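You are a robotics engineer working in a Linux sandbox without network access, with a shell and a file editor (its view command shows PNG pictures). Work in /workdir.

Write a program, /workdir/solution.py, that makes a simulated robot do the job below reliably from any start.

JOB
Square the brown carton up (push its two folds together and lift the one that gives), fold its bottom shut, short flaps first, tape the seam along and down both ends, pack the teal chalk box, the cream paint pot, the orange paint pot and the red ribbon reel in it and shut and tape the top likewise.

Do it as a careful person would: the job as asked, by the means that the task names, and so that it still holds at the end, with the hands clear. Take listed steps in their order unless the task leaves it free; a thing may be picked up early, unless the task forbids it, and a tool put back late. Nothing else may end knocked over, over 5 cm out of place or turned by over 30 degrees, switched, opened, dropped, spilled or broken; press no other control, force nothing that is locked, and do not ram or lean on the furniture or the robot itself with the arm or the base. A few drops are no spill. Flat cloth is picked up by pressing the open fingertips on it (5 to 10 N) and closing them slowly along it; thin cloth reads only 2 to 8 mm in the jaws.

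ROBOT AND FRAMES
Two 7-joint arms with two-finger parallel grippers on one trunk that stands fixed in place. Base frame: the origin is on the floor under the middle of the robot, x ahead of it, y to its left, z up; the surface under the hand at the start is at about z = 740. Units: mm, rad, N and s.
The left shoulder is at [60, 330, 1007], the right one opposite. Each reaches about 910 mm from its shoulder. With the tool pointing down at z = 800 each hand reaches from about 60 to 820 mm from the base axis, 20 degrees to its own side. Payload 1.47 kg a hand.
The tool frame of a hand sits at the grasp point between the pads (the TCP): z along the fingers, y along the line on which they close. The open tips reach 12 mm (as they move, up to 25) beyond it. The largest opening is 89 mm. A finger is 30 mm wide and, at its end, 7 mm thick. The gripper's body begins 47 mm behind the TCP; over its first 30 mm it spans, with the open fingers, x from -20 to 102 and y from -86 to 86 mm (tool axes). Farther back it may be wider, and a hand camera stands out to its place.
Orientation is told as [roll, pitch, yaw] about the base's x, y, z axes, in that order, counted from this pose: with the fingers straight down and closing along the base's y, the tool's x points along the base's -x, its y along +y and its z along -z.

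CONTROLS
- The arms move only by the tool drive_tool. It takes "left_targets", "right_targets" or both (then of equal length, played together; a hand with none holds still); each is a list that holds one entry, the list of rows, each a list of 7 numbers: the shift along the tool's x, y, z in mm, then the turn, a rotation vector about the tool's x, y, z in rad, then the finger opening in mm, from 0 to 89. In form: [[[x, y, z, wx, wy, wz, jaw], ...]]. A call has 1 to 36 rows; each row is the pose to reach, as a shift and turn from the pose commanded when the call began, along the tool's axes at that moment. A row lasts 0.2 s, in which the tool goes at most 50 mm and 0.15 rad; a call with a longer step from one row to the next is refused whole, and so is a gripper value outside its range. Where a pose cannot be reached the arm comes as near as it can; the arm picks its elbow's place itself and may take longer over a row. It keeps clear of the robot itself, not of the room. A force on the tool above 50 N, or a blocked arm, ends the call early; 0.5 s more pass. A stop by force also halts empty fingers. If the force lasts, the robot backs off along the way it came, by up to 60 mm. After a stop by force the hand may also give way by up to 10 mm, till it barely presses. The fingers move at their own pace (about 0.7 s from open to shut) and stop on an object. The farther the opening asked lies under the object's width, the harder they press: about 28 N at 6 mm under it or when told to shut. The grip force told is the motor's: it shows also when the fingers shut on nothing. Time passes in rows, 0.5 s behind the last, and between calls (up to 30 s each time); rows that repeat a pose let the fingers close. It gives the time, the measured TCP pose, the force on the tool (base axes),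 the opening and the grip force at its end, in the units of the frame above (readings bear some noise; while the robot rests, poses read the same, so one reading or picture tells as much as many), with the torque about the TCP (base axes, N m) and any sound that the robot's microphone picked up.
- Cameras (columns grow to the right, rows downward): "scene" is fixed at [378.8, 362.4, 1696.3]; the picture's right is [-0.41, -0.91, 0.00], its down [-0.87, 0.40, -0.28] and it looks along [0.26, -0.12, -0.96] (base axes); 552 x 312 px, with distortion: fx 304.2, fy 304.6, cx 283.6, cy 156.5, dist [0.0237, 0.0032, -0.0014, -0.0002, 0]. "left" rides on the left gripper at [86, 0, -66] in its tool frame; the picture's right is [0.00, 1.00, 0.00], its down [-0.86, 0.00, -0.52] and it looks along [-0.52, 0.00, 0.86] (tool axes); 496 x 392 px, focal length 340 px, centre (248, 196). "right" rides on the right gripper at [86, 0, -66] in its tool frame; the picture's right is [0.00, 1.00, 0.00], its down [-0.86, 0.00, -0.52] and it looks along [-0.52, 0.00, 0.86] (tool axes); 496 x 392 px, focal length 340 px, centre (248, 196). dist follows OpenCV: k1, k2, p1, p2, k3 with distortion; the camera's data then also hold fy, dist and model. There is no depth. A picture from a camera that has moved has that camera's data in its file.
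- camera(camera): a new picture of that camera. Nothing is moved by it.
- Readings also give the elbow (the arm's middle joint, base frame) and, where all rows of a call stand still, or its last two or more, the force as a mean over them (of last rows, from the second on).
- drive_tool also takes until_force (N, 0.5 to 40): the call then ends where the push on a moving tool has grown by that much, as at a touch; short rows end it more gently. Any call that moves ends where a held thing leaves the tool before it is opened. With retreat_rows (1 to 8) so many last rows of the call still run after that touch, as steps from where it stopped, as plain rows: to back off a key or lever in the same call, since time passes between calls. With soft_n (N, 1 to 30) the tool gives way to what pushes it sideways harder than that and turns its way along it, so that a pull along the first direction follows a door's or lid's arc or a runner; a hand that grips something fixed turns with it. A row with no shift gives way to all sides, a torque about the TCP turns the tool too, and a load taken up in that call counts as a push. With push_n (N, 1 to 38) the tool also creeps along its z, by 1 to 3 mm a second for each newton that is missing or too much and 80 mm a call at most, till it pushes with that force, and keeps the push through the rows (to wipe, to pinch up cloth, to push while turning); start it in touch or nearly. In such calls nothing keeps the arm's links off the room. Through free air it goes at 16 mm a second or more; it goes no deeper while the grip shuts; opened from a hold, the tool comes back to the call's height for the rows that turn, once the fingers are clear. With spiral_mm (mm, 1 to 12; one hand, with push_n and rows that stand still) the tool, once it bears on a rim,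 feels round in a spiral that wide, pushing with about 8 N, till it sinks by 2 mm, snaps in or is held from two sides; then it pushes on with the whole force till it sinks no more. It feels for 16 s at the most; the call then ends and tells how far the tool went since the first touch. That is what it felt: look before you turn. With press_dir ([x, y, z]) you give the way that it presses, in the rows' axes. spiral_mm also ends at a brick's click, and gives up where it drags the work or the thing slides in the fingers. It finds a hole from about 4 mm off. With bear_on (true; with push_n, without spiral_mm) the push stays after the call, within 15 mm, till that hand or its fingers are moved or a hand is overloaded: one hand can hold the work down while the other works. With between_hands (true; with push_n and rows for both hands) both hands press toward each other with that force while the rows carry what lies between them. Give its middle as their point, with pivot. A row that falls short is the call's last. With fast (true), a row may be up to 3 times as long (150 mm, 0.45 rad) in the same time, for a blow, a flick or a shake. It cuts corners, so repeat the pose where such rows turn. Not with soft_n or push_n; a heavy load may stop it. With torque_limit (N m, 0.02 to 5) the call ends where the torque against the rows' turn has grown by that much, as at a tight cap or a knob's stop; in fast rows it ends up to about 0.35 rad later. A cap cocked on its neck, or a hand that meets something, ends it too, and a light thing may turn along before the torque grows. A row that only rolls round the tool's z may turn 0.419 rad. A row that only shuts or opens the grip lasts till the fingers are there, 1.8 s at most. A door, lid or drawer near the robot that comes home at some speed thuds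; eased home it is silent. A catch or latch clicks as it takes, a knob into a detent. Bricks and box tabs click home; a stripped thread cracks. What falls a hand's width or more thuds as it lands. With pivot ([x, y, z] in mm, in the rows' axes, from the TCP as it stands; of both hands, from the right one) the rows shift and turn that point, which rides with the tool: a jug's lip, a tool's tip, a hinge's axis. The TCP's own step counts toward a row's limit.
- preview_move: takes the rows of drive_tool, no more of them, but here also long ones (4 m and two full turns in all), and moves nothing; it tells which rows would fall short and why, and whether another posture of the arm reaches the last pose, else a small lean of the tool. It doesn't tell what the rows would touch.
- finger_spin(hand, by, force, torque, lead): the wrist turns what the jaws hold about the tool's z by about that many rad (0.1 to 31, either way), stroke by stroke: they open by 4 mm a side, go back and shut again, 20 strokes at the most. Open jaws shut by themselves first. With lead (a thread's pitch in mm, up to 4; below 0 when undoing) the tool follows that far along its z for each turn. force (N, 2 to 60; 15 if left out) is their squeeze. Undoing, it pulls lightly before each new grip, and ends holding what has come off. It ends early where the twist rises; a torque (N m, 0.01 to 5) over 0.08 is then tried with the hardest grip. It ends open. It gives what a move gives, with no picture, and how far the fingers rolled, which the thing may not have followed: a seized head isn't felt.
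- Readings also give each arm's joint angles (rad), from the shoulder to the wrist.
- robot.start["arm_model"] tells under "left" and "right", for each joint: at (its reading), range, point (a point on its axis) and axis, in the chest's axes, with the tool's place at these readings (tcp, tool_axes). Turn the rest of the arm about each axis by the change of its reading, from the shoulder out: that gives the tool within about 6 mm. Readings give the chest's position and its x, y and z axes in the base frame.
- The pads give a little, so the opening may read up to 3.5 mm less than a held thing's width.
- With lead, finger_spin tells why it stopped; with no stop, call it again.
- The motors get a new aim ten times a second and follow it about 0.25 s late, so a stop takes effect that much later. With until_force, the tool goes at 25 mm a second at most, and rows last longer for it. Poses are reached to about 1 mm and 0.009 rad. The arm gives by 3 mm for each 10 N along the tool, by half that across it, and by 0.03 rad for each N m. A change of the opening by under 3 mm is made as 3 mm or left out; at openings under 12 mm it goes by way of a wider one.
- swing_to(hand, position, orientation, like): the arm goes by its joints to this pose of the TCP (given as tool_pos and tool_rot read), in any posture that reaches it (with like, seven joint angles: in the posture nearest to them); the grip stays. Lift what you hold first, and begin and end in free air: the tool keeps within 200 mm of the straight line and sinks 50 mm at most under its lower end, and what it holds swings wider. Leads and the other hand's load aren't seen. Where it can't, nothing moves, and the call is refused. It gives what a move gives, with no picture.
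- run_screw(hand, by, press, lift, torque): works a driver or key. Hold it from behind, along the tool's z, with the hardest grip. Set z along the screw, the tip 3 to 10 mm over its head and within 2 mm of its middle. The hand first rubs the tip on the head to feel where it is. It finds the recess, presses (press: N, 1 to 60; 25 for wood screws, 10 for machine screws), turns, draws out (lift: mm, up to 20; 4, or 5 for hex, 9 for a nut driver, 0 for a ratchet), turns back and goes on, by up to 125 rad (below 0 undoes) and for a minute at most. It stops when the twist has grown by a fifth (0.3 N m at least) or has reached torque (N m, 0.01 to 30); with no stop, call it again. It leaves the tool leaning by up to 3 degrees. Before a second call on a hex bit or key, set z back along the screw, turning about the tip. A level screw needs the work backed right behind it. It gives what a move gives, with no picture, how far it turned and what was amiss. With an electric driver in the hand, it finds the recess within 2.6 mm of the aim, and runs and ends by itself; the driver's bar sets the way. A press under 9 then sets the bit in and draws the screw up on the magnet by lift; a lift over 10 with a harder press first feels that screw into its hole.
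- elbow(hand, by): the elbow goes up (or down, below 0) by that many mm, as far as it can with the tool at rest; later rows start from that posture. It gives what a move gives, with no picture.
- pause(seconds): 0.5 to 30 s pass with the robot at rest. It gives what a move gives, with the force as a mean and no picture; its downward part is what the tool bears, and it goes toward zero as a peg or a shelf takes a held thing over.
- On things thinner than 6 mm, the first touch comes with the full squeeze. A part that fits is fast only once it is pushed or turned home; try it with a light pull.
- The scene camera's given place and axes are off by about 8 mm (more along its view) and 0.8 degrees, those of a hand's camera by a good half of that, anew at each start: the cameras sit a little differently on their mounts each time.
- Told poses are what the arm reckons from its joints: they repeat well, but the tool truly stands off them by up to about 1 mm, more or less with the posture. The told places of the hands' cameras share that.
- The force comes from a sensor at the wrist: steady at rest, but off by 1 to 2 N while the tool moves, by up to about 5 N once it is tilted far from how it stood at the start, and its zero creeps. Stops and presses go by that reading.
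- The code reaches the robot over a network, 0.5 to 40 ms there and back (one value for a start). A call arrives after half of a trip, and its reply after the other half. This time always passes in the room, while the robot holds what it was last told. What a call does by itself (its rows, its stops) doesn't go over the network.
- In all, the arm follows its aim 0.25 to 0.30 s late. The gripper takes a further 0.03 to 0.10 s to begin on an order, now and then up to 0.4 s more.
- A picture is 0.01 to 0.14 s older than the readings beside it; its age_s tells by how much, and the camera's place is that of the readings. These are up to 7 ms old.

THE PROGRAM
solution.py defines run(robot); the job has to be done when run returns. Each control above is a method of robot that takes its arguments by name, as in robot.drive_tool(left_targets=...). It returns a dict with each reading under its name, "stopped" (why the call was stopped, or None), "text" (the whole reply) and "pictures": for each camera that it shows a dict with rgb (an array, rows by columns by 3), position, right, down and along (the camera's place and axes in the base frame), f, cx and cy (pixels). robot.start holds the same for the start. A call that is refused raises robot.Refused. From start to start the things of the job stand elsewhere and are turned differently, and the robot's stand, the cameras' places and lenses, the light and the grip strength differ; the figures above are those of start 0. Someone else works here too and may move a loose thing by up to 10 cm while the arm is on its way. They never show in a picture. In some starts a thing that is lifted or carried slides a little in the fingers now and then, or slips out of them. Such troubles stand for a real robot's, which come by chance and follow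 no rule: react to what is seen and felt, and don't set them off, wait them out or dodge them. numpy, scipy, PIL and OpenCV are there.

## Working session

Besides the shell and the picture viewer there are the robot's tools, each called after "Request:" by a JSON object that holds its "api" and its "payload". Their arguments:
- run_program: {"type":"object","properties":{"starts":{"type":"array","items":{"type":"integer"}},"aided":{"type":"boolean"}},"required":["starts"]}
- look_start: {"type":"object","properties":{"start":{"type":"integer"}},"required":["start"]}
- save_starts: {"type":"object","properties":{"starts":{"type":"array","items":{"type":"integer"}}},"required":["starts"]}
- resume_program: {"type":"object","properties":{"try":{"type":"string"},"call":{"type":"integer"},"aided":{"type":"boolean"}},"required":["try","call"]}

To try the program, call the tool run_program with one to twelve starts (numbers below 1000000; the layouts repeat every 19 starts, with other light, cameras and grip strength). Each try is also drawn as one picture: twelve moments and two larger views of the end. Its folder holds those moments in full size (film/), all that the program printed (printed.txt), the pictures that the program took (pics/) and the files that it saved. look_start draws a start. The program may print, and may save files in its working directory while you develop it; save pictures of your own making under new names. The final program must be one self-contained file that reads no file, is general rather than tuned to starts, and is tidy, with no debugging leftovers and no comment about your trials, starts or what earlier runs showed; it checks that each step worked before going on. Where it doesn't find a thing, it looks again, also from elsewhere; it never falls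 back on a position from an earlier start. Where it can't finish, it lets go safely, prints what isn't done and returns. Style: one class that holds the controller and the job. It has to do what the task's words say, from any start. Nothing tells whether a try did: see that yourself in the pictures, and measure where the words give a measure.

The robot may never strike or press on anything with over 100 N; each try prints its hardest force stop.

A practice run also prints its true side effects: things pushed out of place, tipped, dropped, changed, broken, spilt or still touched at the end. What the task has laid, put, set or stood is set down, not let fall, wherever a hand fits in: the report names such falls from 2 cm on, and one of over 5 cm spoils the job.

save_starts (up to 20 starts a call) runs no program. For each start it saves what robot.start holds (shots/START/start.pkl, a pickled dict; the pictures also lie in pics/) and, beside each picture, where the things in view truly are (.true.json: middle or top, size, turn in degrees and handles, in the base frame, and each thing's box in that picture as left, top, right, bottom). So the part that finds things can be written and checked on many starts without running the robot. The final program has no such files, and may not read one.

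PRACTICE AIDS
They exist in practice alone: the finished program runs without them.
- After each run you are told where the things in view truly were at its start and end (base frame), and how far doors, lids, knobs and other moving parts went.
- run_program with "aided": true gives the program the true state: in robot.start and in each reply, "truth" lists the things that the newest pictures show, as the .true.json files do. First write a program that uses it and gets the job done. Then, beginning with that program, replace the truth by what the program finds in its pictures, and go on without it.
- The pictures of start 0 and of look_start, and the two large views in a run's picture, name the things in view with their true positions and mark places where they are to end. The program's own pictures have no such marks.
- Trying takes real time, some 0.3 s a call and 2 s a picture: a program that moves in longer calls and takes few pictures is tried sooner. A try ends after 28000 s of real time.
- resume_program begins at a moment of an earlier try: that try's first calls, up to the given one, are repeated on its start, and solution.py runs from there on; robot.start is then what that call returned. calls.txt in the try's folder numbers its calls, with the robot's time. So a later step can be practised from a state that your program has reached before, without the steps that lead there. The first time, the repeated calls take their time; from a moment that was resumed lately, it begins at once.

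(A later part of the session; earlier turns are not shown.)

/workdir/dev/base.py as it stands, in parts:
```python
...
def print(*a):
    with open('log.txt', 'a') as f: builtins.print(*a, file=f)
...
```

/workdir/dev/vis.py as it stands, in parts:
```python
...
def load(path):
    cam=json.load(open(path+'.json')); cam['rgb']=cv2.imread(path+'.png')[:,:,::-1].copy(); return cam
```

```bash
cd /workdir && cat dev/base.py
```

```text
import numpy as np, re, cv2, math, json, builtins, pickle
from scipy.spatial.transform import Rotation as Rot
np.set_printoptions(precision=1, suppress=True, linewidth=200)
def print(*a):
    with open('log.txt', 'a') as f: builtins.print(*a, file=f)
R0 = np.diag([-1.0, 1.0, -1.0])
def V(*a): return np.array(a, float)
def unit(v):
    v = np.asarray(v, float); return v / np.linalg.norm(v)
def rpy2R(r): return Rot.from_euler('xyz', r).as_matrix() @ R0
def R2rpy(R): return Rot.from_matrix(R @ R0).as_euler('xyz')
def rot(axis, deg): return Rot.from_rotvec(unit(axis) * math.radians(deg)).as_matrix()
def frame(z, x):
    z = unit(z); x = unit(np.asarray(x, float) - z * np.dot(x, z)); return np.column_stack([x, np.cross(z, x), z])
def tipz(w): return math.sqrt(55 ** 2 - (w / 2 - 9) ** 2) - 29.9
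def sind(a): return math.sin(math.radians(a))
def cosd(a): return math.cos(math.radians(a))
X, Y, Z = np.eye(3)
H = ('left', 'right')
MODEL = {'left': {'at': [-0.72693, -0.65101, 0.50702, 2.1656, 0.30002, 1.56312, 2.82848], 'range': [[-3.05433, 3.05433], [-2.02458, 2.05949], [-3.05433, 3.05433], [-0.05236, 3.15905], [-3.05433, 3.05433], [-1.65806, 3.10669], [-3.05433, 3.05433]], 'point': [[60.0, 330.0, 0.0], [60.0, 330.0, 0.0], [-72.7, 212.0, 233.1], [-28.5, 217.2, 260.9], [304.9, 301.1, 332.6], [304.9, 301.1, 332.6], [377.3, 324.4, 235.6]], 'axis': [[0.0, 0.0, -1.0], [-0.6645, 0.7473, 0.0], [0.4529, 0.4027, -0.7955], [-0.2922, 0.9099, 0.2943], [-0.9514, -0.3078, 0.007], [-0.3078, 0.9515, -0.0013], [-0.0011, 0.001, 1.0]], 'slides': [False, False, False, False, False, False, False], 'tcp': [377.5, 324.2, 85.8], 'tool_axes': [[-1.0, 0.0001, -0.0011], [0.0001, 1.0, -0.001], [0.0011, -0.001, -1.0]]}, 'right': {'at': [0.48293, -0.00716, 0.09495, 1.93714, 0.0007, 1.21143, -2.56406], 'range': [[-3.05433, 3.05433], [-2.02458, 2.05949], [-3.05433, 3.05433], [-0.05236, 3.15905], [-3.05433, 3.05433], [-1.65806, 3.10669], [-3.05433, 3.05433]], 'point': [[60.0, -330.0, 0.0], [60.0, -330.0, 0.0], [58.1, -331.0, 293.0], [102.1, -302.3, 293.4], [393.5, -112.3, 245.6], [393.5, -112.3, 245.6], [457.2, -70.8, 148.6]], 'axis': [[0.0, 0.0, 1.0], [-0.4644, 0.8856, 0.0], [-0.0064, -0.0033, 1.0], [-0.5462, 0.8377, -0.0007], [0.7844, 0.5112, -0.3514], [-0.546, 0.8378, 0.0], [0.0002, 0.0001, -1.0]], 'slides': [False, False, False, False, False, False, False], 'tcp': [457.3, -70.8, -1.2], 'tool_axes': [[-1.0, -0.0001, -0.0002], [-0.0001, 1.0, 0.0001], [0.0002, 0.0001, -1.0]]}}
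class Arm:
    def __init__(s, m, chest=(0, 0, 1007)):
        s.q0 = V(*m['at']); s.lo, s.hi = np.array(m['range']).T
        s.pt = np.array(m['point']) + V(*chest); s.ax = np.array([unit(a) for a in m['axis']])
        s.tcp = V(*m['tcp']) + V(*chest); s.R = Rot.from_matrix(np.array(m['tool_axes']).T).as_matrix()
        s.K = [np.array([[0, -a[2], a[1]], [a[2], 0, -a[0]], [-a[1], a[0], 0]]) for a in s.ax]
        s.K2 = [k @ k for k in s.K]
    def fk(s, q):
        R = np.eye(3); t = np.zeros(3); P = []; A = []
        for i in range(7):
            P.append(R @ s.pt[i] + t); A.append(R @ s.ax[i]); d = q[i] - s.q0[i]
            R = R @ (np.eye(3) + math.sin(d) * s.K[i] + (1 - math.cos(d)) * s.K2[i]); t = P[-1] - R @ s.pt[i]
        return R @ s.tcp + t, R @ s.R, np.array(P), np.array(A)
    def ik(s, p, R, q, pull=0.0, iters=60):
        q = np.array(q, float)
        for it in range(iters):
            pc, Rc, P, A = s.fk(q)
            e = np.r_[(p - pc) / 300, Rot.from_matrix(R @ Rc.T).as_rotvec()]
            err = np.linalg.norm(e)
            if err < 1e-3 and (not pull or it > iters - 15): break
            J = np.vstack([np.cross(A, pc - P).T / 300, A.T])
            Ji = J.T @ np.linalg.inv(J @ J.T + 1e-3 * np.eye(6))
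            dq = Ji @ e
            if pull and it < iters - 15:
                g = -q * V(0, 0, 1, 0, .15, 0, 0) + 3 * (np.maximum(0, s.lo + .35 - q) - np.maximum(0, q - s.hi + .35))
                dq += pull * (g - Ji @ (J @ g))
            q = np.clip(q + dq * min(1, 0.4 / max(np.abs(dq).max(), 1e-9)), s.lo + .02, s.hi - .02)
        return q, err
    def solve(s, p, R):
        out = []
        d = p - s.pt[0]; q1 = math.atan2(d[1], d[0]) * np.sign(s.ax[0][2])
        for q5 in (0, 1.4, -1.4):
            for q7 in (0, 2, -2):
                q, err = s.ik(p, R, [q1, 0.1, 0, 1.8, q5, 1.2, q7], pull=0.3)
                if err < 3e-3 and all(np.abs(q - o).max() > .2 for o in out): out.append(q)
        return sorted(out, key=lambda q: q[2] ** 2 + .15 * q[4] ** 2 + .05 * q[6] ** 2 + (q[0] - q1) ** 2 * .3)
class B:
    def __init__(s, robot):
        s.r = robot; s.last = robot.start; s.cmd = {}; s.jaw = {}; s.truth = {}; s.n = 0
        s.take(robot.start)
        s.arm = {h: Arm(robot.start.get('arm_model', MODEL)[h]) for h in H}
        for h in H:
            s.sync(h); s.jaw[h] = min(89, s.last[h + '_width'])
            if s.last[h + '_finger_force'] > 5: s.jaw[h] = 0
        s.n = 0
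    def take(s, rep):
        s.n += 1
        if 'left_tool_pos' in rep: s.last = rep
        s.lasttruth = rep.get('truth') or []
        for t in s.lasttruth: s.truth[t['name']] = t
        for k in rep:
            if not (k.startswith(('left', 'right', 'chest', 'stop')) or k in ('stopped', 'text', 'clock', 'truth', 'pictures', 'taken', 'arm_model')): print('   >>', k, str(rep[k])[:200])
        return rep
    def pose(s, h): return V(*s.last[h + '_tool_pos']), rpy2R(s.last[h + '_tool_rot'])
    def sync(s, h): s.cmd[h] = s.pose(h)
    def F(s, h): return V(*s.last[h + '_ft_force'])
    def q(s, h): return V(*s.last[h + '_joint angles'])
    def rows(s, h, poses):
        p0, Ra = s.cmd[h]; out = []
        for p, R, j in poses:
            out.append([float(v) for v in (*(Ra.T @ (p - p0)), *Rot.from_matrix(Ra.T @ R).as_rotvec(), j)])
        return out
    def check(s, h):
        p, R = s.pose(h); dp = np.linalg.norm(p - s.cmd[h][0]); da = Rot.from_matrix(R.T @ s.cmd[h][1]).magnitude()
        F = np.linalg.norm(s.F(h)); T = np.linalg.norm(s.last[h + '_torque'])
        if dp > 2.5 + .9 * F or da > .02 + .05 * T + .004 * F:
            print('   OFF', h, p - s.cmd[h][0], '%.3f' % da, 'q', s.last[h + '_joint angles'], [l[:200] for l in s.last['text'].split('\n') if 'row' in l or 'reach' in l]); s.sync(h)
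    def play(s, paths, **kw):
        n = max(len(p) for p in paths.values())
        paths = {h: p + [p[-1]] * (n - len(p)) for h, p in paths.items()}
        i = 0
        while i < n:
            a = {h + '_targets': [s.rows(h, p[i:i + 36])] for h, p in paths.items()}
            rep = s.take(s.r.drive_tool(**a, **kw))
            for h, p in paths.items():
                e = p[i:i + 36][-1]; s.cmd[h] = e[:2]; s.jaw[h] = e[2]
            if rep['stopped']:
                if 'as much as was asked' not in rep['stopped']: print('STOP', rep['stopped'][:80])
                for h in paths: s.sync(h)
                if 'held thing left' in rep['stopped'] and 'until_force' not in kw:
                    i += max(0, int(re.search(r'row (\d+)', rep['stopped']).group(1)) - 2); continue
                break
            for h in paths:
                if 'push_n' in kw or 'soft_n' in kw: s.sync(h)
                else: s.check(h)
            i += 36
        return rep
    def duo(s, *ways, step=40, turn=.12, **kw):
        a = {h: (*s.cmd[h], s.jaw[h]) for h in H}; P = {h: [] for h in H}
        for w in ways:
            w = dict(zip(H, w)); n = max(len(s.seg(a[h], w[h], step, turn)) for h in H)
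            for h in H: P[h] += s.seg(a[h], w[h], n=n)
            a = w
        return s.play(P, **kw)
    def seg(s, a, b, step=40, turn=0.12, n=None):
        w = Rot.from_matrix(a[1].T @ b[1]).as_rotvec()
        if n is None: n = max(1, int(math.ceil(max(np.linalg.norm(b[0] - a[0]) / step, np.linalg.norm(w) / turn))))
        return [(a[0] + (b[0] - a[0]) * k / n, a[1] @ Rot.from_rotvec(w * k / n).as_matrix(), b[2]) for k in range(1, n + 1)]
    def path(s, h, *ways, step=40, turn=0.12):
        a = (*s.cmd[h], s.jaw[h]); out = []
        for w in ways:
            w = list(w) + [None] * (3 - len(w))
            b = tuple(a[i] if w[i] is None else w[i] for i in range(3))
            out += s.seg(a, b, step, turn); a = b
        return out
    def go(s, h, p=None, R=None, j=None, step=40, turn=0.12, **kw):
        return s.play({h: s.path(h, (p, R, j), step=step, turn=turn)}, **kw)
    def by(s, h, d, **kw): return s.go(h, s.cmd[h][0] + np.asarray(d, float), **kw)
    def via(s, h, *ways, step=40, turn=0.12, **kw):
        return s.play({h: s.path(h, *ways, step=step, turn=turn)}, **kw)
    def grip(s, h, j): return s.play({h: [(*s.cmd[h], j)] * 2})
    def swing(s, h, p, R, like=None):
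        if like is None:
            qs = s.arm[h].solve(p, R); like = qs[0] if qs else None
        kw = {} if like is None else {'like': [float(v) for v in like]}
        rep = s.take(s.r.swing_to(hand=h, position=[float(v) for v in p], orientation=[float(v) for v in R2rpy(R)], **kw))
        s.cmd[h] = (np.array(p, float), R)
        if rep['stopped']: print('STOP', rep['stopped']); s.sync(h)
        s.check(h)
        return rep
    def pic(s, c):
        return s.take(s.r.camera(camera=c))['pictures'][c]
    def snap(s, c, name):
        p = s.pic(c); cv2.imwrite('v_%s.png' % name, p['rgb'][:, :, ::-1])
        pickle.dump((p, s.lasttruth, {k: v for k, v in s.last.items() if k.startswith(('left', 'right'))}), open('v_%s.pkl' % name, 'wb')); return p
    def look(s, h, eye, at, up=Z):
        al = unit(at - eye); rt = unit(np.cross(al, up)); dn = np.cross(al, rt)
        C = np.column_stack([rt, dn, al]); Ct = np.column_stack([V(0, 1, 0), unit(V(-.856, 0, -.517)), unit(V(-.517, 0, .856))])
        R = C @ Ct.T
        return eye - R @ V(86, 0, -66), R
    def cs(s):
        T = {t['name']: t for t in s.lasttruth}; c = T.get('brown carton')
        a = ' '.join('%s%s=%g' % (n[13], {'bott': 'B', 'top ': 'T', 'wall': 'W'}[n.split(' ', 3)[3][:4]], t['now']) for n, t in sorted(T.items()) if 'now' in t and (abs(t['now']) >= 1 or 'wall' in n) and 'back wall' not in n)
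        return ('C%s y%d t%d ' % (V(*c['centre']).astype(int), c['yaw'], c['tilt']) if c else '') + a
    def fs(s, tag='', hands=H):
        L = s.last
        print('#%d' % s.n, tag, 'S' if L['stopped'] else '', *['%s%s F%s w%.0f |' % (h[0], V(*L[h + '_tool_pos']).round().astype(int), s.F(h), L[h + '_width']) for h in hands], s.cs())
    def gs(s, tag=''):
        g = [t for t in s.lasttruth if t['name'] == 'red tape gun']; L = s.last
        print('#%d' % s.n, tag, 'S' if L['stopped'] else '', 'r%s F%s T%s w%.1f f%.0f' % (V(*L['right_tool_pos']).round().astype(int), s.F('right'), L['right_torque'], L['right_width'], L['right_finger_force']), 'lF', s.F('left'), g and (g[0]['centre'], g[0]['yaw'], g[0]['tilt'], g[0].get('handles')))
ROLLER = V(141.5, -51, 0)
def gunR(t, n, beta):
    x = -cosd(beta) * t - sind(beta) * n; y = -sind(beta) * t + cosd(beta) * n
    return np.column_stack([x, y, np.cross(x, y)])

def palm(o, tau, d=-Z, cam=1): return frame(d*cosd(tau)-o*sind(tau), o*cam)
def hp(pt,o,tau,d=-Z,cam=1,w=60):
    R=palm(o,tau,d,cam); return (pt-R@V(-13.6*cam,0,tipz(w)),R,w)
def poke(P, n, R, w):
    tip = P + n*(15*abs(R[:,0]@n) + (w/2+5)*abs(R[:,1]@n))
    return (tip-R[:,2]*tipz(w),R,w)
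def flap(hinge, o, al, rho, R, w, off=0):
    f = Z*cosd(al)-o*sind(al); n = o*cosd(al)+Z*sind(al)
    return poke(hinge+f*rho+n*(3.5+off), n, R, w)
def box(b):
    T={t['name']:t for t in b.lasttruth}; t=T.get('brown carton') or b.truth['brown carton']
    u = V(cosd(t['yaw']), sind(t['yaw']), 0); v = np.cross(Z,u)
    sg=1 if np.mean([(V(*k['centre'])-V(*t['centre']))@v for n,k in T.items() if n.startswith('brown carton') and 'centre' in k] or [1])>=0 else -1
    c=V(*t['centre'])+v*76.75*sg
    if u[0]<-.3: u,v=-u,-v
    return c,u,v
PG=V(-42,-20,2); RG=frame(-Z,-X)
def gun(roller, t, beta):
    Gw = gunR(t, Z, beta); return roller+Gw@(PG-ROLLER), Gw@RG, 0
def inhand(b):
    global PG,RG
    g=[t for t in b.lasttruth if t['name']=='red tape gun'][0]; p,R=b.pose('right')
    c=R.T@(V(*g['centre'])-p); h=R.T@(V(*g['handles'][0])-p); d=c-h
    ga=math.degrees(math.atan2(d[2],d[0])); RG=frame(V(sind(ga),0,-cosd(ga)),X)
    PG=(-RG@c+V(-93.8,-17,0)-RG@h)/2
    return 'gamma %.1f PG %s'%(ga,PG)
def holdflaps(b):
    c,u,v=box(b); top=c+Z*51.5
    RL=frame(-Z*cosd(25)+u*sind(25),u)
    def P(al,rho=58,dz=0):
        w=2*(75-rho*sind(al)+3.5*cosd(al)); h=rho*cosd(al)+3.5*sind(al)-3.5
        return top-u*80+Z*(h+dz)-RL@V(-15,0,tipz(w)),RL,w
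    a=P(40,dz=40); b.go('left',a[0],a[1],89); b.go('left',P(40)[0],j=89,step=10)
    b.via('left',*[P(al) for al in range(42,91,4)],step=4)
    b.by('left',-Z*9,step=2); b.fs('hold',['left'])
def gq(b,tag=''):
    L=b.last; print('#%d'%b.n,tag,'S' if L['stopped'] else '','F%s T%s w%.1f'%(b.F('right'),L['right_torque'],L['right_width']),'lF',b.F('left'),b.cs())
def mv(b,h,*ways,step=4,turn=.08,hold=3):
    P=b.path(h,*ways,step=step,turn=turn); return b.play({h:P+[P[-1]]*hold})
def peek(b,h,eye,at,name):
    for up in (-Z,Z,X,-X,Y,-Y):
        p,R=b.look(h,eye,at,up=up); qs=b.arm[h].solve(p,R)
        if qs and R[2,2]<-.2:
            try: b.swing(h,p,R,qs[0])
            except Exception as e: print(e); continue
            return b.snap(h,name)
    print('no view',name)
```

```bash
cd /workdir && for f in e6 e7 e8 e10 e11 shut; do echo "#### $f"; cat dev/$f.py; done
```

```text
#### e6
def square(b, top=140):
    t = b.truth['brown carton']; c = V(*t['centre']); c[2]=740
    u = V(cosd(t['yaw']), sind(t['yaw']), 0); v = np.cross(Z,u)
    fl=c-110*u; fr=c+260*u
    L=lambda p,ta=5: hp(p,-u,ta); Rr=lambda p: hp(p,u,15,cam=-1)
    b.swing('right',*Rr(fr+8*u+Z*150)[:2]); b.swing('left',*L(fl-8*u+Z*150)[:2])
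    b.duo((L(fl-8*u+Z*15),Rr(fr+8*u+Z*20)))
    for h in H: b.by(h,-Z*25,step=2,until_force=3)
    b.by('left',Z*0.5); b.by('right',Z*2.0)
    b.by('left',u*8,step=3); b.by('right',-u*25,step=2,until_force=4); b.fs('push')
    tl=b.cmd['left'][0]+b.cmd['left'][1]@V(-13.6,0,tipz(60)); tr=b.cmd['right'][0]+b.cmd['right'][1]@V(13.6,0,tipz(60))
    print(tl-fl,tr-fr,(tr-tl)@u)
    def way(th,pre,ta,sh=0):
        za=30*(sind(ta)-sind(5)); ph=math.degrees(math.asin(za/220))
        A=tl+u*sh+Z*za
        C=tr+u*(sh-150*(1-cosd(th-ph)))+Z*(150*(sind(th-ph)-sind(2))-min(2,th/20))
        d=unit(C-A)
        return L(A+d*pre*V(1,1,0),ta), Rr(C-d*pre)
    def st(*W): b.duo(*[way(*w) for w in W],step=6,turn=.04); b.fs(W[-1])
    st((2,14,5)); st((6,14,5),(10,11,5)); st((15,8,5),(20,6,5)); st((30,4,5),(45,2,5,20),(60,1,5,50)); st((75,1,9,90),(88,1,15,110))
    sh=110
    def C(th,r): return tr+u*(sh-150+r*cosd(th))+Z*(r*sind(th)-150*sind(2))
    b.go('right',*Rr(C(87,145.5)),step=3); b.fs('press')
    b.via('left',(b.cmd['left'][0]-u*10-Z*3,),(b.cmd['left'][0]-u*30+Z*60,),(b.cmd['left'][0]-u*70+Z*200,),step=20); b.fs('left off')
    for ths in ([95,105,115],[125,top-5,top]):
        b.via('right',*[Rr(C(th,146.5)) for th in ths],step=6); b.fs(ths,['right'])
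    for th in (125,110,100,90,80):
        b.go('right',*Rr(C(th,147.5)),step=6); b.fs(th,['right'])
    b.by('right',u*10+Z*10,step=4); b.fs(); b.by('right',Z*50); b.take(b.r.pause(seconds=10)); b.fs()
def run(robot):
    b = B(robot)
    square(b)
    print(robot.preview_move(right_targets=[[[0,0,-20,0,0,0,60]]]))
    b.snap('scene','s'); b.fs()
#### e7
def lineup(b, c, u, d, gap):
    return hp(c-u*(113.5+gap),-u,20,d), hp(c+u*(113.5+gap),u,20,d)
def run(robot):
    b = B(robot); b.jaw={h:60 for h in H}
    t = b.truth['brown carton']; th=82
    u = V(cosd(t['yaw']), sind(t['yaw']), 0); v = np.cross(Z,u)
    c = V(*t['centre']); c[2]=740+78.5; c+=u*75*cosd(th)
    D=lambda ph: v*sind(ph)-Z*cosd(ph)
    l,r=lineup(b,c+Z*150,u,D(45),25)
    b.swing('left',*l[:2]); b.swing('right',*r[:2]); print(b.q('left').round(2).tolist(),b.q('right').round(2).tolist())
    b.duo(lineup(b,c,u,D(45),25)); b.fs('beside')
    b.duo(lineup(b,c,u,D(45),0),step=6); b.fs('touch')
    b.duo(lineup(b,c,u,D(45),-4),step=2); b.fs('squeeze')
    b.duo(lineup(b,c+Z*75,u,D(45),-4),step=15); b.fs('lift'); b.snap('scene','a')
    b.duo(*[lineup(b,c+Z*75,u,D(p),-4) for p in range(40,-46,-5)],turn=.1); b.fs('turn'); b.snap('scene','b'); print(b.q('left').round(2).tolist(),b.q('right').round(2).tolist())
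    e=c.copy(); e[2]=740+124
    b.duo(lineup(b,e+Z*4,u,D(-45),-4),step=10); b.fs('low')
    b.duo(lineup(b,e,u,D(-45),-4),step=2); b.fs('down')
    b.duo(lineup(b,e,u,D(-45),3),step=2); b.fs('open')
    b.duo(lineup(b,e,u,D(-45),25),lineup(b,e+Z*150,u,D(-30),35),step=15); b.fs('away'); b.snap('scene','c'); b.snap('left','l'); b.fs()
    for t in b.lasttruth:
        if 'carton' in t['name']: print(t['name'],t.get('centre'),t.get('now'))
#### e8
def flap(hinge, o, al, rho, tau, w=60, off=0):
    R = palm(o,tau); f = Z*cosd(al)-o*sind(al); n = o*cosd(al)+Z*sind(al)
    tip = hinge+f*rho+n*(3.5+off+15*abs(R[:,0]@n))
    return (tip-R[:,2]*tipz(w),R,w)
def run(robot):
    b = B(robot); b.jaw={h:60 for h in H}; b.snap('scene','0')
    t = b.truth['brown carton']
    u = V(cosd(t['yaw']), sind(t['yaw']), 0); v = np.cross(Z,u)
    c = V(*t['centre'])+v*76.75
    S=lambda al,rho,tau,off=0,dz=0: tuple(flap(c+o*110+Z*(44.5+dz),o,al,rho,tau,off=off) for o in (-u,u))
    b.duo(S(0,55,20,10,40),S(0,55,20,10)); b.fs('ready')
    for al in (15,30,45,60,75,90,105,120,135):
        b.duo(S(al-7.5,55-al/15,20-al/15),S(al,55-al/15,20-al/15),step=8); b.fs(al)
    b.snap('scene','a')
    for al in (120,105,90,75,60):
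        b.duo(S(al,50,12),step=8); b.fs(al)
    b.duo(S(60,50,20,0,60)); b.fs('off'); b.snap('scene','b'); b.snap('left','l'); b.take(robot.pause(seconds=10)); b.fs()
#### e10
def box(b):
    T={t['name']:t for t in b.lasttruth}; t=T['brown carton']
    u = V(cosd(t['yaw']), sind(t['yaw']), 0); v = np.cross(Z,u)
    return V(*t['centre'])+v*76.75,u,v
def run(robot):
    b = B(robot); b.jaw={h:60 for h in H}; b.snap('scene','0')
    c,u,v=box(b); yaw=b.truth['brown carton']['yaw']
    b.go('left',V(450,300,1100))
    def G(c,yaw,dz=0,j=30):
        u=V(cosd(yaw),sind(yaw),0); v=np.cross(Z,u)
        return c-v*76.75+Z*(124+dz), frame(-Z,u), j
    b.via('right',G(c,yaw,60),G(c,yaw,0),step=25); b.grip('right',0); b.fs('grip',['right'])
    c2=V(470,20,c[2])
    b.via('right',*[G(c+(c2-c)*k/8,yaw+(-15-yaw)*k/8,0,0) for k in range(1,9)],step=15,turn=.08); b.fs('turned',['right'])
    b.grip('right',30); b.by('right',Z*60); b.by('right',V(0,-120,0)); b.snap('scene','a'); b.fs()
    c,u,v=box(b)
    RA=frame(-Z*cosd(22)-v*sind(22),-v)
    A=lambda h,x=12: (c+v*x+Z*(48+h)-RA@V(-15,0,tipz(89)),RA,89)
    b.swing('left',*A(130)[:2]); b.go('left',*A(45,0)); b.snap('left','l0'); b.snap('scene','b'); b.fs('over')
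    for h,x in ((30,10),(15,25),(0,35),(-8,35)):
        b.go('left',*A(h,x),step=5); b.fs(h)
    RB=palm(-v,30)
    F=lambda al,rho=62,off=0,dz=0: flap(c-v*75+u*0+Z*(48+dz),-v,al,rho,RB,40,off)
    b.via('right',F(0,off=25,dz=40),F(0,off=12)); b.fs('ready')
    for al in (5,15,25,40,55,70,90):
        b.via('right',F(al-5),F(al),step=5); b.fs(al)
        if np.linalg.norm(b.F('right'))>15: break
    b.snap('scene','c')
#### e11
def box(b):
    T={t['name']:t for t in b.lasttruth}; t=T['brown carton']
    u = V(cosd(t['yaw']), sind(t['yaw']), 0); v = np.cross(Z,u)
    return V(*t['centre'])+v*76.75,u,v
def run(robot):
    b = B(robot); b.snap('scene','0')
    c,u,v=box(b)
    RA=frame(-Z*cosd(17)-v*sind(17),-v)
    A=lambda h,x=42: (c+v*x+Z*(48+h)-RA@V(-15,0,tipz(89)),RA,89)
    b.swing('left',*A(130)[:2]); b.go('left',*A(45)); b.fs('over')
    b.go('left',*A(-6),step=5); b.fs('hold')
    RB=palm(-v,30)
    F=lambda al,rho=60,off=0,dz=0: flap(c-v*75-u*72+Z*(48+dz),-v,al,rho,RB,0,off)
    b.via('right',F(0,off=25,dz=40),F(0,off=12)); b.fs('ready')
    for al in (15,30,45,62):
        b.via('right',F(al-7),F(al),step=5); b.fs(al)
        if np.linalg.norm(b.F('right'))>15: return
    b.snap('scene','a')
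    b.via('left',A(25),A(120,60),step=15); b.fs('A off')
    b.via('right',F(75),F(90),step=5); b.fs(90); b.by('right',-Z*2); b.fs()
    c,u,v=box(b)
    RL=frame(-Z*cosd(30)-v*sind(30),u)
    G=lambda al,rho=62,off=0,dz=0: flap(c+v*75-u*72+Z*(48+dz),v,al,rho,RL,0,off)
    b.via('left',G(0,off=25,dz=60),G(0,off=12)); b.fs('ready')
    for al in (15,30,45,60,75,90):
        b.via('left',G(al-7),G(al),step=5); b.fs(al)
        if np.linalg.norm(b.F('left'))>15: return
    b.by('left',-Z*2); b.fs(); b.snap('scene','b')
    b.duo((G(70),F(70)),(G(45),F(45)),(G(30,off=10),F(30,off=10)),(G(30,off=30,dz=60),F(30,off=30,dz=60)),step=10); b.fs('free'); b.take(robot.pause(seconds=10)); b.fs()
    b.snap('scene','c'); b.snap('left','l')
#### shut
def shut(b):
    b.snap('scene','s0'); c,u,v=box(b); top=c+Z*48
    RA=frame(-Z*cosd(10)-v*sind(10),-v)
    def A(al,rho,off=0,dz=0):
        P=top-Z*3.5+u*110+(Z*cosd(al)-u*sind(al))*rho+(u*cosd(al)+Z*sind(al))*(3.5+off)+v*30+Z*dz
        return P-u*44.5-RA@V(-15,0,tipz(89)),RA,89
    RB=rot(u,10)@palm(-u,30)
    def Bs(al,rho,off=0,dz=0): return flap(top-Z*3.5-u*110-v*15+Z*dz,-u,al,rho,RB,0,off)
    b.swing('right',*Bs(0,60,15,70)[:2]); b.swing('left',*A(0,68,10,70)[:2])
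    b.duo((A(0,68,10),Bs(0,60,12)),step=20); b.fs('ready'); print(b.q('left').round(1).tolist(),b.q('right').round(1).tolist())
    for W in ([(0,68,0,60),(8,66,10,56),(16,64,22,52)],[(26,63,36,48),(38,62,52,44)],[(50,62,68,42),(62,63,84,40)],[(78,64,94,40),(93,65,96,40)]):
        b.duo(*[(A(a,r),Bs(a2,r2)) for a,r,a2,r2 in W],step=5); b.fs(W[-1])
    b.snap('scene','s1')
    RF=palm(-v,30)
    F=lambda al,rho=60,off=0,dz=0: flap(top-v*75-u*80+Z*dz,-v,al,rho,RF,0,off)
    b.via('right',Bs(96,40,30),Bs(96,20,100),F(0,68,25,60),F(0,68,12),step=25); b.fs('ready')
    for W in ([(0,68),(8,65),(16,62)],[(24,59),(32,56)],[(42,53),(52,51),(62,50)]):
        b.via('right',*[F(*w) for w in W],step=5); b.fs(W[-1])
    b.snap('scene','s2')
    RL=frame(-Z*cosd(30)-v*sind(30),u)
    G=lambda al,rho=62,off=0,dz=0: flap(top+v*75-u*80+Z*dz,v,al,rho,RL,0,off)
    b.via('left',A(93,65,0,40),(A(93,65,0,110)[0]+v*30,),step=20); b.fs('A off')
    b.via('right',F(75,50),F(91,50),step=5); b.fs(90)
    b.via('left',G(0,68,25,60),G(0,68,12)); b.fs('ready')
    for W in ([(0,68),(8,65),(16,62)],[(30,57),(45,53)],[(60,50),(75,50),(91,50)]):
        b.via('left',*[G(*w) for w in W],step=5); b.fs(W[-1])
    b.snap('scene','s3')
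    b.duo((G(70,50),F(70,50)),(G(45,50),F(45,50)),(G(30,50,10),F(30,50,10)),(G(30,50,30,60),F(30,50,30,60)),step=10); b.fs('free')
```

```bash
cd /workdir && for f in e14 e20 e21 e22 e26 hook; do echo "#### $f"; cat dev/$f.py; done; cat dev/mk.sh dev/lg.sh
```

```text
#### e14
def run(robot):
    b = B(robot); b.snap('scene','0')
    c,u,v=box(b); t=-u
    g = b.truth['red tape gun']; G = rot(Z, g['yaw']); o=V(*g['centre']); P0=V(-62,-17,1); p = o+G@P0
    R=G@frame(V(sind(20),0,-cosd(20)),X)
    b.by('right',V(0,-150,0)); b.swing('right', p+V(0,0,150), R); b.go('right', p+V(0,0,60), j=45); b.snap('right','r0'); b.go('right', p, step=15, until_force=6); b.gs('down'); print(b.q('right').round(2).tolist())
    b.grip('right',20); b.gs('grip'); print(inhand(b))
    nose=o+G@V(150,-17,-29)
    for a in (5,10,20,30,38):
        b.go('right',nose+rot(G@Y,a)@(p-nose),step=6); b.gs(a); print(inhand(b))
    b.grip('right',0); b.snap('right','r1')
    b.by('right',V(0,0,200),step=20); b.gs('up'); print(inhand(b)); b.snap('right','r2')
    holdflaps(b)
    c,u,v=box(b); t=-u; top=c+Z*51.5
    s=top+u*(113.5+12+12)-Z*52
    print([q.round(2).tolist() for q in b.arm['right'].solve(*gun(s+Z*120,t,95)[:2])],b.q('right').round(2).tolist())
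    b.go('right',*gun(s+Z*120-v*120,t,95),turn=.1); b.go('right',*gun(s+Z*120,t,95),step=20); b.gs('over');print(b.q('right').round(2).tolist()); print(inhand(b))
    b.snap('scene','b'); b.snap('left','l'); b.snap('right','r')
#### e20
def run(robot):
    b = B(robot); b.jaw['left']=33; b.snap('scene','0'); print(inhand(b))
    c,u,v=box(b); t=-u; top=c+Z*51.5
    b.by('left',-Z*3,step=2)
    at=lambda s,h,be: gun(top+u*s+Z*h,t,be)
    def rp(tag): 
        f=b.F('right')-F0; print(tag,'u %.1f up %.1f T %.2f w %.1f'%(f@u,f[2],V(*b.last['right_torque'])@v,b.last['right_width']),b.F('left'),b.last.get('heard')); return f
    mv(b,'right',at(137,30,88),at(137,-62,88),step=15); F0=b.F('right')
    d=8
    for k in range(3):
        mv(b,'right',at(125.5-d,-62,88),step=4); f=rp(('wall',d))@u
        if abs(f-5)<.3: break
        d+=(5-f)/.4
    mv(b,'right',at(125.5-d,-8,88),step=8); rp('up')
    s0=125.5-d+5/.4
    mv(b,'right',*[at(s0-14+(14-12*cosd(a)**2)*cosd(a)-a/90*4,-3+14*sind(a),88) for a in range(15,91,15)],step=4); rp('corner')
    h=11
    for s,be in ((103,88),(103,88),(80,86),(55,84)):
        mv(b,'right',at(s,h,be),step=8); f=rp((s,h))[2]; h-=(7.5-f)*.45
    b.via('left',(b.cmd['left'][0]+Z*30,),(b.cmd['left'][0]+Z*60+v*170,),step=25)
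    for s,be in ((20,70),(-30,60),(-70,55),(-108,50)):
        mv(b,'right',at(s,h,be),step=10); f=rp((s,h))[2]; h-=(7.5-f)*(.45+2.1*cosd(be+9)**2)
    RL=frame(-Z*cosd(20)-v*sind(20),u)
    hp_=lambda h:(top+v*45+u*30+Z*h-RL@V(0,-9,tipz(0)),RL,0)
    b.go('left',*hp_(60)); b.go('left',*hp_(5),step=15); mv(b,'left',hp_(-3),step=2); rp('left holds'); print(b.q('left').round(1).tolist())
    mv(b,'right',at(-112,20,45),at(-132,12,36),at(-134,-12,34),step=6,turn=.05,hold=5); F0=b.F('right'); print(b.q('right').round(2).tolist(),b.pose('right')[0]-b.cmd['right'][0])
    d=4
    for k in range(4):
        mv(b,'right',at(-125.5+d,-12,34),step=4); f=-rp(('wall',d))@u
        if abs(f-5)<.3: break
        d+=(5-f)*1.4
    for h in (-30,-55):
        mv(b,'right',at(-125.5+d,h,34),step=8); f=-rp((h,d))@u; d+=(5-f)*1.4
    print(b.q('right').round(2).tolist()); b.snap('scene','a')
    for be in (40,45,50,55,60,65,70):
        r=mv(b,'right',at(-125.5+d-2,-55,be),step=8); rp(be)
        if 'rip' not in r.get('heard','rip'): break
    b.snap('scene','b'); print(inhand(b))
#### e21
def run(robot):
    b = B(robot); b.snap('scene','0'); print(inhand(b))
    c,u,v=box(b); t=-u; top=c+Z*51.5; F0=V(0,-.6,-4.3)
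    at=lambda s,h,be: gun(top+u*s+Z*h,t,be)
    def rp(tag): 
        f=b.F('right')-F0; print(tag,'u %.1f up %.1f T %.2f w %.1f'%(f@u,f[2],V(*b.last['right_torque'])@v,b.last['right_width']),b.F('left'),b.last.get('heard'),b.cs()[:18]); return f
    for k in range(6):
        mv(b,'left',(b.cmd['left'][0]-Z*min(4,(16-b.F('left')[2])*.3),),step=2)
        if b.F('left')[2]>14: break
    rp('left'); print(b.pose('left')[0])
    mv(b,'right',at(-112,24,50)); b.sync('right')
    mv(b,'right',at(-132,14,36),at(-134,-12,34),step=6,turn=.05,hold=5); F0=b.F('right'); print(b.q('right').round(2).tolist(),b.pose('right')[0]-b.cmd['right'][0])
    d=4
    for k in range(4):
        mv(b,'right',at(-125.5+d,-12,34),step=4); f=-rp(('wall',d))@u
        if abs(f-5)<.3: break
        d+=(5-f)*1.4
    for h in (-30,-55):
        mv(b,'right',at(-125.5+d,h,34),step=8); f=-rp((h,d))@u; d+=(5-f)*1.4
    print(b.q('right').round(2).tolist()); b.snap('scene','a')
    for be in (38,42,46,50,55,60,65,70):
        r=mv(b,'right',at(-125.5+d,-55,be),step=8); rp(be)
        if 'snap' in r.get('heard',''): break
    mv(b,'right',at(-160,-45,be),at(-170,60,be),step=15); rp('off'); print(inhand(b))
    b.go('right',b.cmd['right'][0]-v*200+u*100)
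    b.by('left',Z*60)
    peek(b,'left',top-u*260+v*30+Z*90,top-u*113-Z*30,'b')
#### e22
def tumble(b,c0,y0,c1,y1,half,zc,d0=55,tau=25):
    def P(c,yaw,ph,gap):
        u=V(cosd(yaw),sind(yaw),0); v=np.cross(Z,u); d=u*sind(ph)-Z*cosd(ph)
        return hp(c+v*(half+gap),v,tau,d),hp(c-v*(half+gap),-v,tau,d)
    b.duo(P(c0+Z*150,y0,20,30),P(c0+Z*30,y0,d0,25),P(c0,y0,d0,25),step=30); b.fs('beside'); print(b.q('left').round(1).tolist(),b.q('right').round(1).tolist())
    b.duo(P(c0,y0,d0,2),step=6); b.duo(P(c0,y0,d0,-4),step=2); b.fs('squeeze')
    up=lambda c:V(c[0],c[1],zc)
    b.duo(P(up(c0),y0,d0,-4),*[P(up(c0+(c1-c0)*k/18),y0+(y1-y0)*k/18,d0-5*k,-4) for k in range(1,19)],step=15,turn=.1); b.fs('turned'); print(b.q('left').round(1).tolist(),b.q('right').round(1).tolist())
    b.duo(P(c1+Z*5,y1,d0-90,-4),step=10); b.fs('low'); b.duo(P(c1,y1,d0-90,-4),step=2); b.fs('down')
    b.duo(P(c1,y1,d0-90,3),step=2); b.duo(P(c1,y1,d0-90,25),P(c1+Z*120,y1,0,35),step=15); b.fs('away')
def run(robot):
    b = B(robot); b.snap('scene','0'); print(inhand(b))
    c,u,v=box(b); yaw=b.truth['brown carton']['yaw']
    b.go('left',c+v*200+Z*220,palm(v,10),60)
    G = rot(Z, 14); o=V(459,-300,769); R=G@frame(V(sind(20),0,-cosd(20)),X); p=o+G@V(-65,-17,0); nose=o+G@V(150,-17,-29)
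    arc=lambda a: nose+rot(G@Y,a)@(p-nose)
    b.go('right',*gun(V(450,-150,980),-u,85),turn=.1); b.go('right',arc(30)+Z*150,R,turn=.1); b.gs('over'); print(inhand(b),b.q('right').round(1).tolist())
    b.go('right',arc(27),step=20); b.go('right',arc(22),step=3); b.gs('touch'); b.grip('right',20)
    b.via('right',*[(arc(a),) for a in (18,14,10,6,3,0)],step=6); b.gs('flat'); b.grip('right',45); b.by('right',Z*200); b.gs('free')
    b.swing('right',c-v*200+Z*220,palm(-v,10))
    tumble(b,c,yaw,V(530,40,853.5),0,78.5,920); b.snap('scene','a')
    tumble(b,V(530,40,853.5),0,V(500,40,791.5),0,78.5,875); b.snap('scene','b')
#### e26
def tool(a,lean):
    d=V(cosd(a),sind(a),0); return frame(-Z*cosd(lean)+d*sind(lean),d)
def run(robot):
    b = B(robot); b.jaw={h:60 for h in H}; b.snap('scene','0')
    c,u,v=box(b)
    b.swing('left',V(480,260,1050),tool(0,0))
    def G(c,yaw,dz=0,j=30):
        u=V(cosd(yaw),sind(yaw),0); v=np.cross(Z,u)
        return c-v*76.75+Z*(124+dz), frame(-Z,u), j
    b.by('right',Z*80); b.via('right',G(c,0,70),G(c,0,0),step=25); b.grip('right',0)
    c2=V(500,50,c[2])
    b.via('right',*[G(c+(c2-c)*k/4,-25*k/4,0,0) for k in range(1,5)],step=15,turn=.08); b.grip('right',30); b.by('right',Z*60); b.by('right',V(0,-200,50)); b.snap('scene','a'); b.fs()
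    c,u,v=box(b); cur=[0]
    def carry(p,a,lean,j):
        p0=b.cmd['left'][0]; n=int(abs(a-cur[0])//20)+1
        b.via('left',(V(p0[0],p0[1],max(p0[2],985)),),*[(V(*(p0+(p-p0)*k/n)[:2],985),tool(cur[0]+(a-cur[0])*k/n,lean),j) for k in range(1,n+1)],(p,)); cur[0]=a
    def pack(name,xy,w,zg,a,lean,uv,psi,zf):
        p=V(*xy,740+zg); carry(p+Z*100,a,lean,w+25)
        b.go('left',p,step=20); b.grip('left',0)
        e=V(c[0],c[1],zf+zg)+u*uv[0]+v*uv[1]
        carry(V(e[0],e[1],985),psi-25,lean,0); print(b.q('left').round(1).tolist())
        b.go('left',e+Z*8,step=15); b.fs('in',['left']); b.go('left',e-Z*6,step=2,until_force=2.5); print(b.pose('left')[0]-e)
        b.grip('left',w+6); b.go('left',V(e[0],e[1],985),step=20); b.snap('left',name[:3]); b.fs('up',['left'])
        print([(t['centre'],t.get('tilt')) for t in b.lasttruth if t['name']==name],e)
    pack('teal chalk box',(579,355),50,30,55,8,(0,1),-40,747)
    pack('cream paint pot',(490,285),45,48,0,-20,(-79,0),0,747)
    pack('orange paint pot',(388,333),45,48,-60,-20,(79,0),-180,747)
    pack('red ribbon reel',(592,251),54,31,-30,5,(0,0),-33,771)
    b.go('left',V(450,250,1050)); b.snap('scene','z')
#### hook

import builtins, pickle, time, sys
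np.set_printoptions(precision=1, suppress=True, linewidth=200)
def log(*a):
    with open('log.txt', 'a') as f: builtins.print(*a, file=f)
class Dev(CartonJob):
    def __init__(s, robot):
        s.n = 0; s.truth = {}; s.lt = []; s.np = 0
        s.keep(robot.start)
        super().__init__(robot)
    def keep(s, rep):
        if not s.aided: return
        s.lt = rep.get('truth') or []
        for t in s.lt: s.truth[t['name']] = t
    aided = True
    def note(s, rep):
        s.n += 1; s.keep(rep)
        for k in rep:
            if 'leant' in k or 'struck' in k or 'touch' in k: log('  #%d >>' % s.n, k, str(rep[k])[:100])
        if rep.get('stopped') and 'as much as was asked' not in rep['stopped']: log('  #%d STOP' % s.n, sys._getframe(3).f_code.co_name, rep['stopped'][:90])
        for l in rep['text'].split('\n'):
            if 'out of reach' in l: log('  #%d SHORT' % s.n, sys._getframe(3).f_code.co_name, l[:5], l[l.find('row'):][:130])
        return super().note(rep)
    def save(s, camera, name):
        rep = s.robot.camera(camera=camera); s.n += 1; s.keep(rep); p = rep['pictures'][camera]
        pickle.dump((dict(p), s.lt, {k: v for k, v in s.now.items() if k.startswith(('left', 'right'))}), open('v_%s.pkl' % name, 'wb'))
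        return p
#!/bin/bash
cd /workdir; cat "$@" > solution.py; python3 -m py_compile solution.py
#!/bin/bash
cd /workdir; d=$(ls -d runs/* | tail -1); echo $d; cut -c1-${1:-250} $d/log.txt; tail -5 $d/printed.txt | cut -c1-250
```

```bash
cd /workdir && cat dev/off.py dev/pk.py; cat dev/c1.py; ls sv/1; ls runs | tail -8; python3 - <<'E'
import pickle,numpy as np
np.set_printoptions(precision=0,suppress=True,linewidth=200)
for i in range(19):
    r=pickle.load(open(f'sv/{i}/room.pkl','rb'))
    if i==0: print(type(r), r.keys() if hasattr(r,'keys') else len(r))
    print(i, r if not hasattr(r,'keys') else {k:(np.array(v).round().tolist() if k!='places' else [None if p is None else np.array(p).round().astype(int).tolist() for p in v.values()]) for k,v in r.items() if k in('front','side','leaflet','blank','places')})
E
```

```text
# offline harness
import sys,pickle,time,types,glob
sys.path.insert(0,'/workdir/dev')
import numpy as np
np.set_printoptions(precision=1,suppress=True,linewidth=200)
src=''.join(open(f).read()+'\n\n' for f in sorted(glob.glob('/workdir/src/*.py')))
exec(compile(src,'all','exec'),globals())
open('/tmp/all.py','w').write(src)
def job(i):
    r=types.SimpleNamespace(start=pickle.load(open(f'/workdir/sv/{i}/start.pkl','rb'))); j=CartonJob(r)
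    j.V={}
    for n in ('L1','R1','L2','R2','L3','R3'):
        p=pickle.load(open(f'/workdir/sv/{i}/v_{n}.pkl','rb'))[0]; j.V[n]=j.develop('left' if n[0]=='L' else 'right',p); j.V[n]['rgb']=p['rgb']
    j.T=pickle.load(open(f'/workdir/sv/{i}/truth.pkl','rb')); return j
def true_blank(T):
    loc={'front bottom flap':(0,-86),'front top flap':(0,86),'back bottom flap':(150,-86),'back top flap':(150,86),'back wall':(150,0),'left wall':(-35,0),'left bottom flap':(-35,-82),'left top flap':(-35,82)}
    P=[(loc[k],T['brown carton '+k]['centre'][:2]) for k in loc if 'brown carton '+k in T]
    a=np.array([complex(*p[0]) for p in P])-75; b=np.array([complex(*p[1]) for p in P])
    r=np.vdot(a-a.mean(),b-b.mean()); r/=abs(r); c=b.mean()-r*a.mean(); return vec(c.real,c.imag,np.degrees(np.angle(r)))
def draw(j,view,bodies,sc=2,reach=3):
    im=cv2.resize(view['rgb'][:,:,::-1],None,fx=sc,fy=sc,interpolation=cv2.INTER_CUBIC)
    for c,m in j.outline(view,bodies):
        for p in m[:,5:7]: cv2.circle(im,tuple(np.round((p+.5)*sc-.5).astype(int).tolist()),1,(255,0,0),-1)
    for p in j.edges(view,bodies,reach)[0][:,5:7]: im[min(int((p[1]+.5)*sc),im.shape[0]-1),min(int((p[0]+.5)*sc),im.shape[1]-1)]=(0,255,0)
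    return im
def mont(ims,cols):
    h=max(i.shape[0] for i in ims); w=max(i.shape[1] for i in ims); M=np.zeros((h*((len(ims)+cols-1)//cols),w*cols,3),np.uint8)
    for k,i in enumerate(ims): M[k//cols*h:k//cols*h+i.shape[0],k%cols*w:k%cols*w+i.shape[1]]=i if i.ndim==3 else i[...,None]
    cv2.imwrite('/workdir/pics/m.png',M)
def cal(i):
    import os
    j=job(i); V=j.V; f=f'/workdir/sv/{i}/cal.pkl'
    if os.path.exists(f): j.mount,j.blank=pickle.load(open(f,'rb')); return j
    a,q=j.fit(flat_blank,true_blank(j.T),(50,50,20),[V['L1'],V['R1']],(20,12,6))
    j.blank,q2=j.fit(flat_blank,a,(50,50,20),list(V.values()),(8,5,3,3),calibrate=True)
    pickle.dump((j.mount,j.blank),open(f,'wb')); return j
import sys,pickle,cv2,numpy as np
# pk.py cols scale files...
cols=int(sys.argv[1]); sc=float(sys.argv[2]); ims=[]
for f in sys.argv[3:]:
    im=pickle.load(open(f,'rb'))[0]['rgb'][:,:,::-1]; im=cv2.resize(im,None,fx=sc,fy=sc,interpolation=cv2.INTER_AREA if sc<1 else cv2.INTER_CUBIC).copy()
    cv2.putText(im,f.split('/')[-2][-7:]+' '+f.split('/')[-1][2:-4],(3,14),0,.5,(0,255,255),1); ims.append(im)
h=max(i.shape[0] for i in ims); w=max(i.shape[1] for i in ims); M=np.zeros((h*((len(ims)+cols-1)//cols),w*cols,3),np.uint8)
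for k,i in enumerate(ims): M[k//cols*h:k//cols*h+i.shape[0],k%cols*w:k%cols*w+i.shape[1]]=i
cv2.imwrite('/workdir/pics/m.png',M)
def run(robot):
    j = Dev(robot); pickle.dump({k:v for k,v in robot.start.items() if k!='pictures'},open('start.pkl','wb'))
    parkL=(vec(250,200,1100),tool(0),89); parkR=(vec(250,-230,1100),tool(0),89)
    j.fly(right=parkR); j.fly(left=parkL); log(j.joints('left'),j.joints('right'))
    j.save('scene','S')
    t=j.truth['brown carton inside']; c=vec(*t['top'])+along(t['yaw'])*75+along(t['yaw']+90)*42; c[2]=0
    x=min(c[0],600)
    j.fly(left=(vec(x,c[1]+150,1080),tool(90)),right=(vec(x,c[1]-170,1080),tool(-90))); j.save('left','L1'); j.save('right','R1'); log(j.joints('left'),j.joints('right'))
    j.fly(left=(vec(x,c[1]+10,1080),tool(-90)),right=(vec(x-30,c[1]-330,1080),tool(0,15))); j.save('left','L2'); j.save('right','R3')
    j.fly(left=(vec(x+20,c[1]+230,1080),tool(0,15)),right=(vec(x,c[1]-80,1080),tool(90))); j.save('left','L3'); j.save('right','R2')
    pickle.dump(j.truth,open('truth.pkl','wb'))
cal.pkl
room.pkl
start.pkl
truth.pkl
v_L1.pkl
v_L2.pkl
v_L3.pkl
v_R1.pkl
v_R2.pkl
v_R3.pkl
v_S.pkl
049_start13
049_start14
049_start15
049_start16
049_start17
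049_start18
049_start3
049_start4
<class 'dict'> dict_keys(['front', 'side', 'leaflet', 'blank', 'places'])
0 {'front': 386.0, 'side': 528.0, 'leaflet': [844.0, 81.0, -7.0], 'blank': [628.0, 63.0, -73.0], 'places': [[623, 425, 69], [721, 465, -11], [546, 306, -108], [827, 406, 65], [603, -267, 34]]}
1 {'front': 236.0, 'side': 474.0, 'leaflet': [688.0, -4.0, 5.0], 'blank': [492.0, -6.0, -95.0], 'places': [[579, 355, 55], [490, 285, 79], [388, 333, 154], [592, 251, 109], [459, -300, 14]]}
2 {'front': 288.0, 'side': 576.0, 'leaflet': [726.0, 65.0, 12.0], 'blank': [504.0, 123.0, -115.0], 'places': [[580, 453, 9], [467, 432, 45], [436, 521, -61], [688, 488, 72], [497, -228, 13]]}
3 {'front': 287.0, 'side': 476.0, 'leaflet': [728.0, 25.0, 0.0], 'blank': [507.0, 62.0, -166.0], 'places': [[585, 427, 61], [346, 259, 24], [693, 366, 165], [492, 366, 3], [519, -296, 10]]}
4 {'front': 285.0, 'side': 476.0, 'leaflet': [749.0, 30.0, -7.0], 'blank': [451.0, -17.0, -127.0], 'places': [[490, 272, -6], [356, 326, -21], [438, 367, -102], [629, 275, 124], [536, -307, 0]]}
5 {'front': 388.0, 'side': 574.0, 'leaflet': [805.0, 154.0, 12.0], 'blank': [520.0, 104.0, -85.0], 'places': [[620, 452, -66], [602, 356, -179], [526, 394, 123], [751, 452, -144], [582, -225, 19]]}
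6 {'front': 387.0, 'side': 576.0, 'leaflet': [788.0, 115.0, -2.0], 'blank': [577.0, 130.0, -93.0], 'places': [[624, 497, -98], [508, 376, -168], [625, 383, 107], [731, 390, -39], [581, -146, 7]]}
7 {'front': 437.0, 'side': 524.0, 'leaflet': [893.0, 104.0, 0.0], 'blank': [629.0, 55.0, -65.0], 'places': [[709, 372, 17], [572, 372, 65], [621, 454, 97], [763, 468, -59], [712, -234, 5]]}
8 {'front': 384.0, 'side': 474.0, 'leaflet': [815.0, 24.0, -4.0], 'blank': [560.0, -14.0, -110.0], 'places': [[679, 376, 40], [463, 251, -128], [546, 353, -134], [670, 224, -6], [700, -286, 2]]}
9 {'front': 336.0, 'side': 524.0, 'leaflet': [750.0, 65.0, 8.0], 'blank': [538.0, 54.0, -73.0], 'places': [[580, 365, -41], [493, 488, 61], [457, 347, 48], [688, 369, 82], [582, -243, 8]]}
10 {'front': 337.0, 'side': 524.0, 'leaflet': [712.0, 70.0, 1.0], 'blank': [471.0, 52.0, -97.0], 'places': [[601, 408, -135], [386, 293, -86], [404, 437, 79], [544, 308, -84], [619, -222, 1]]}
11 {'front': 436.0, 'side': 524.0, 'leaflet': [883.0, 44.0, 0.0], 'blank': [634.0, 75.0, -90.0], 'places': [[574, 448, -136], [720, 313, 111], [801, 269, -42], [821, 410, -167], [669, -246, 10]]}
12 {'front': 287.0, 'side': 474.0, 'leaflet': [719.0, -23.0, 3.0], 'blank': [483.0, 12.0, -103.0], 'places': [[439, 304, -133], [408, 406, -46], [663, 336, -145], [345, 239, -87], [501, -317, 23]]}
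13 {'front': 235.0, 'side': 472.0, 'leaflet': [670.0, -31.0, 0.0], 'blank': [399.0, 20.0, -93.0], 'places': [[439, 274, 166], [393, 383, -48], [291, 385, 25], [642, 326, -141], [449, -345, 4]]}
14 {'front': 236.0, 'side': 478.0, 'leaflet': [673.0, -55.0, -1.0], 'blank': [438.0, 7.0, -58.0], 'places': [[463, 308, 37], [397, 430, 81], [563, 365, 0], [356, 345, 35], [482, -296, 31]]}
15 {'front': 286.0, 'side': 522.0, 'leaflet': [753.0, 92.0, -1.0], 'blank': [530.0, 101.0, -109.0], 'places': [[396, 341, 107], [457, 469, 103], [552, 428, 108], [724, 413, -141], [598, -231, 5]]}
16 {'front': 287.0, 'side': 524.0, 'leaflet': [728.0, 75.0, 0.0], 'blank': [485.0, 74.0, -90.0], 'places': [[566, 488, -26], [349, 390, -175], [674, 435, -33], [712, 340, -7], [519, -246, 10]]}
17 {'front': 386.0, 'side': 472.0, 'leaflet': [862.0, -6.0, -3.0], 'blank': [620.0, 21.0, -91.0], 'places': [[451, 262, 90], [804, 307, -110], [450, 367, 104], [635, 312, -96], [619, -274, 17]]}
18 {'front': 287.0, 'side': 574.0, 'leaflet': [735.0, 106.0, -1.0], 'blank': [515.0, 112.0, -85.0], 'places': [[629, 416, -108], [440, 359, 104], [446, 534, 25], [528, 463, -174], [487, -146, 12]]}
```

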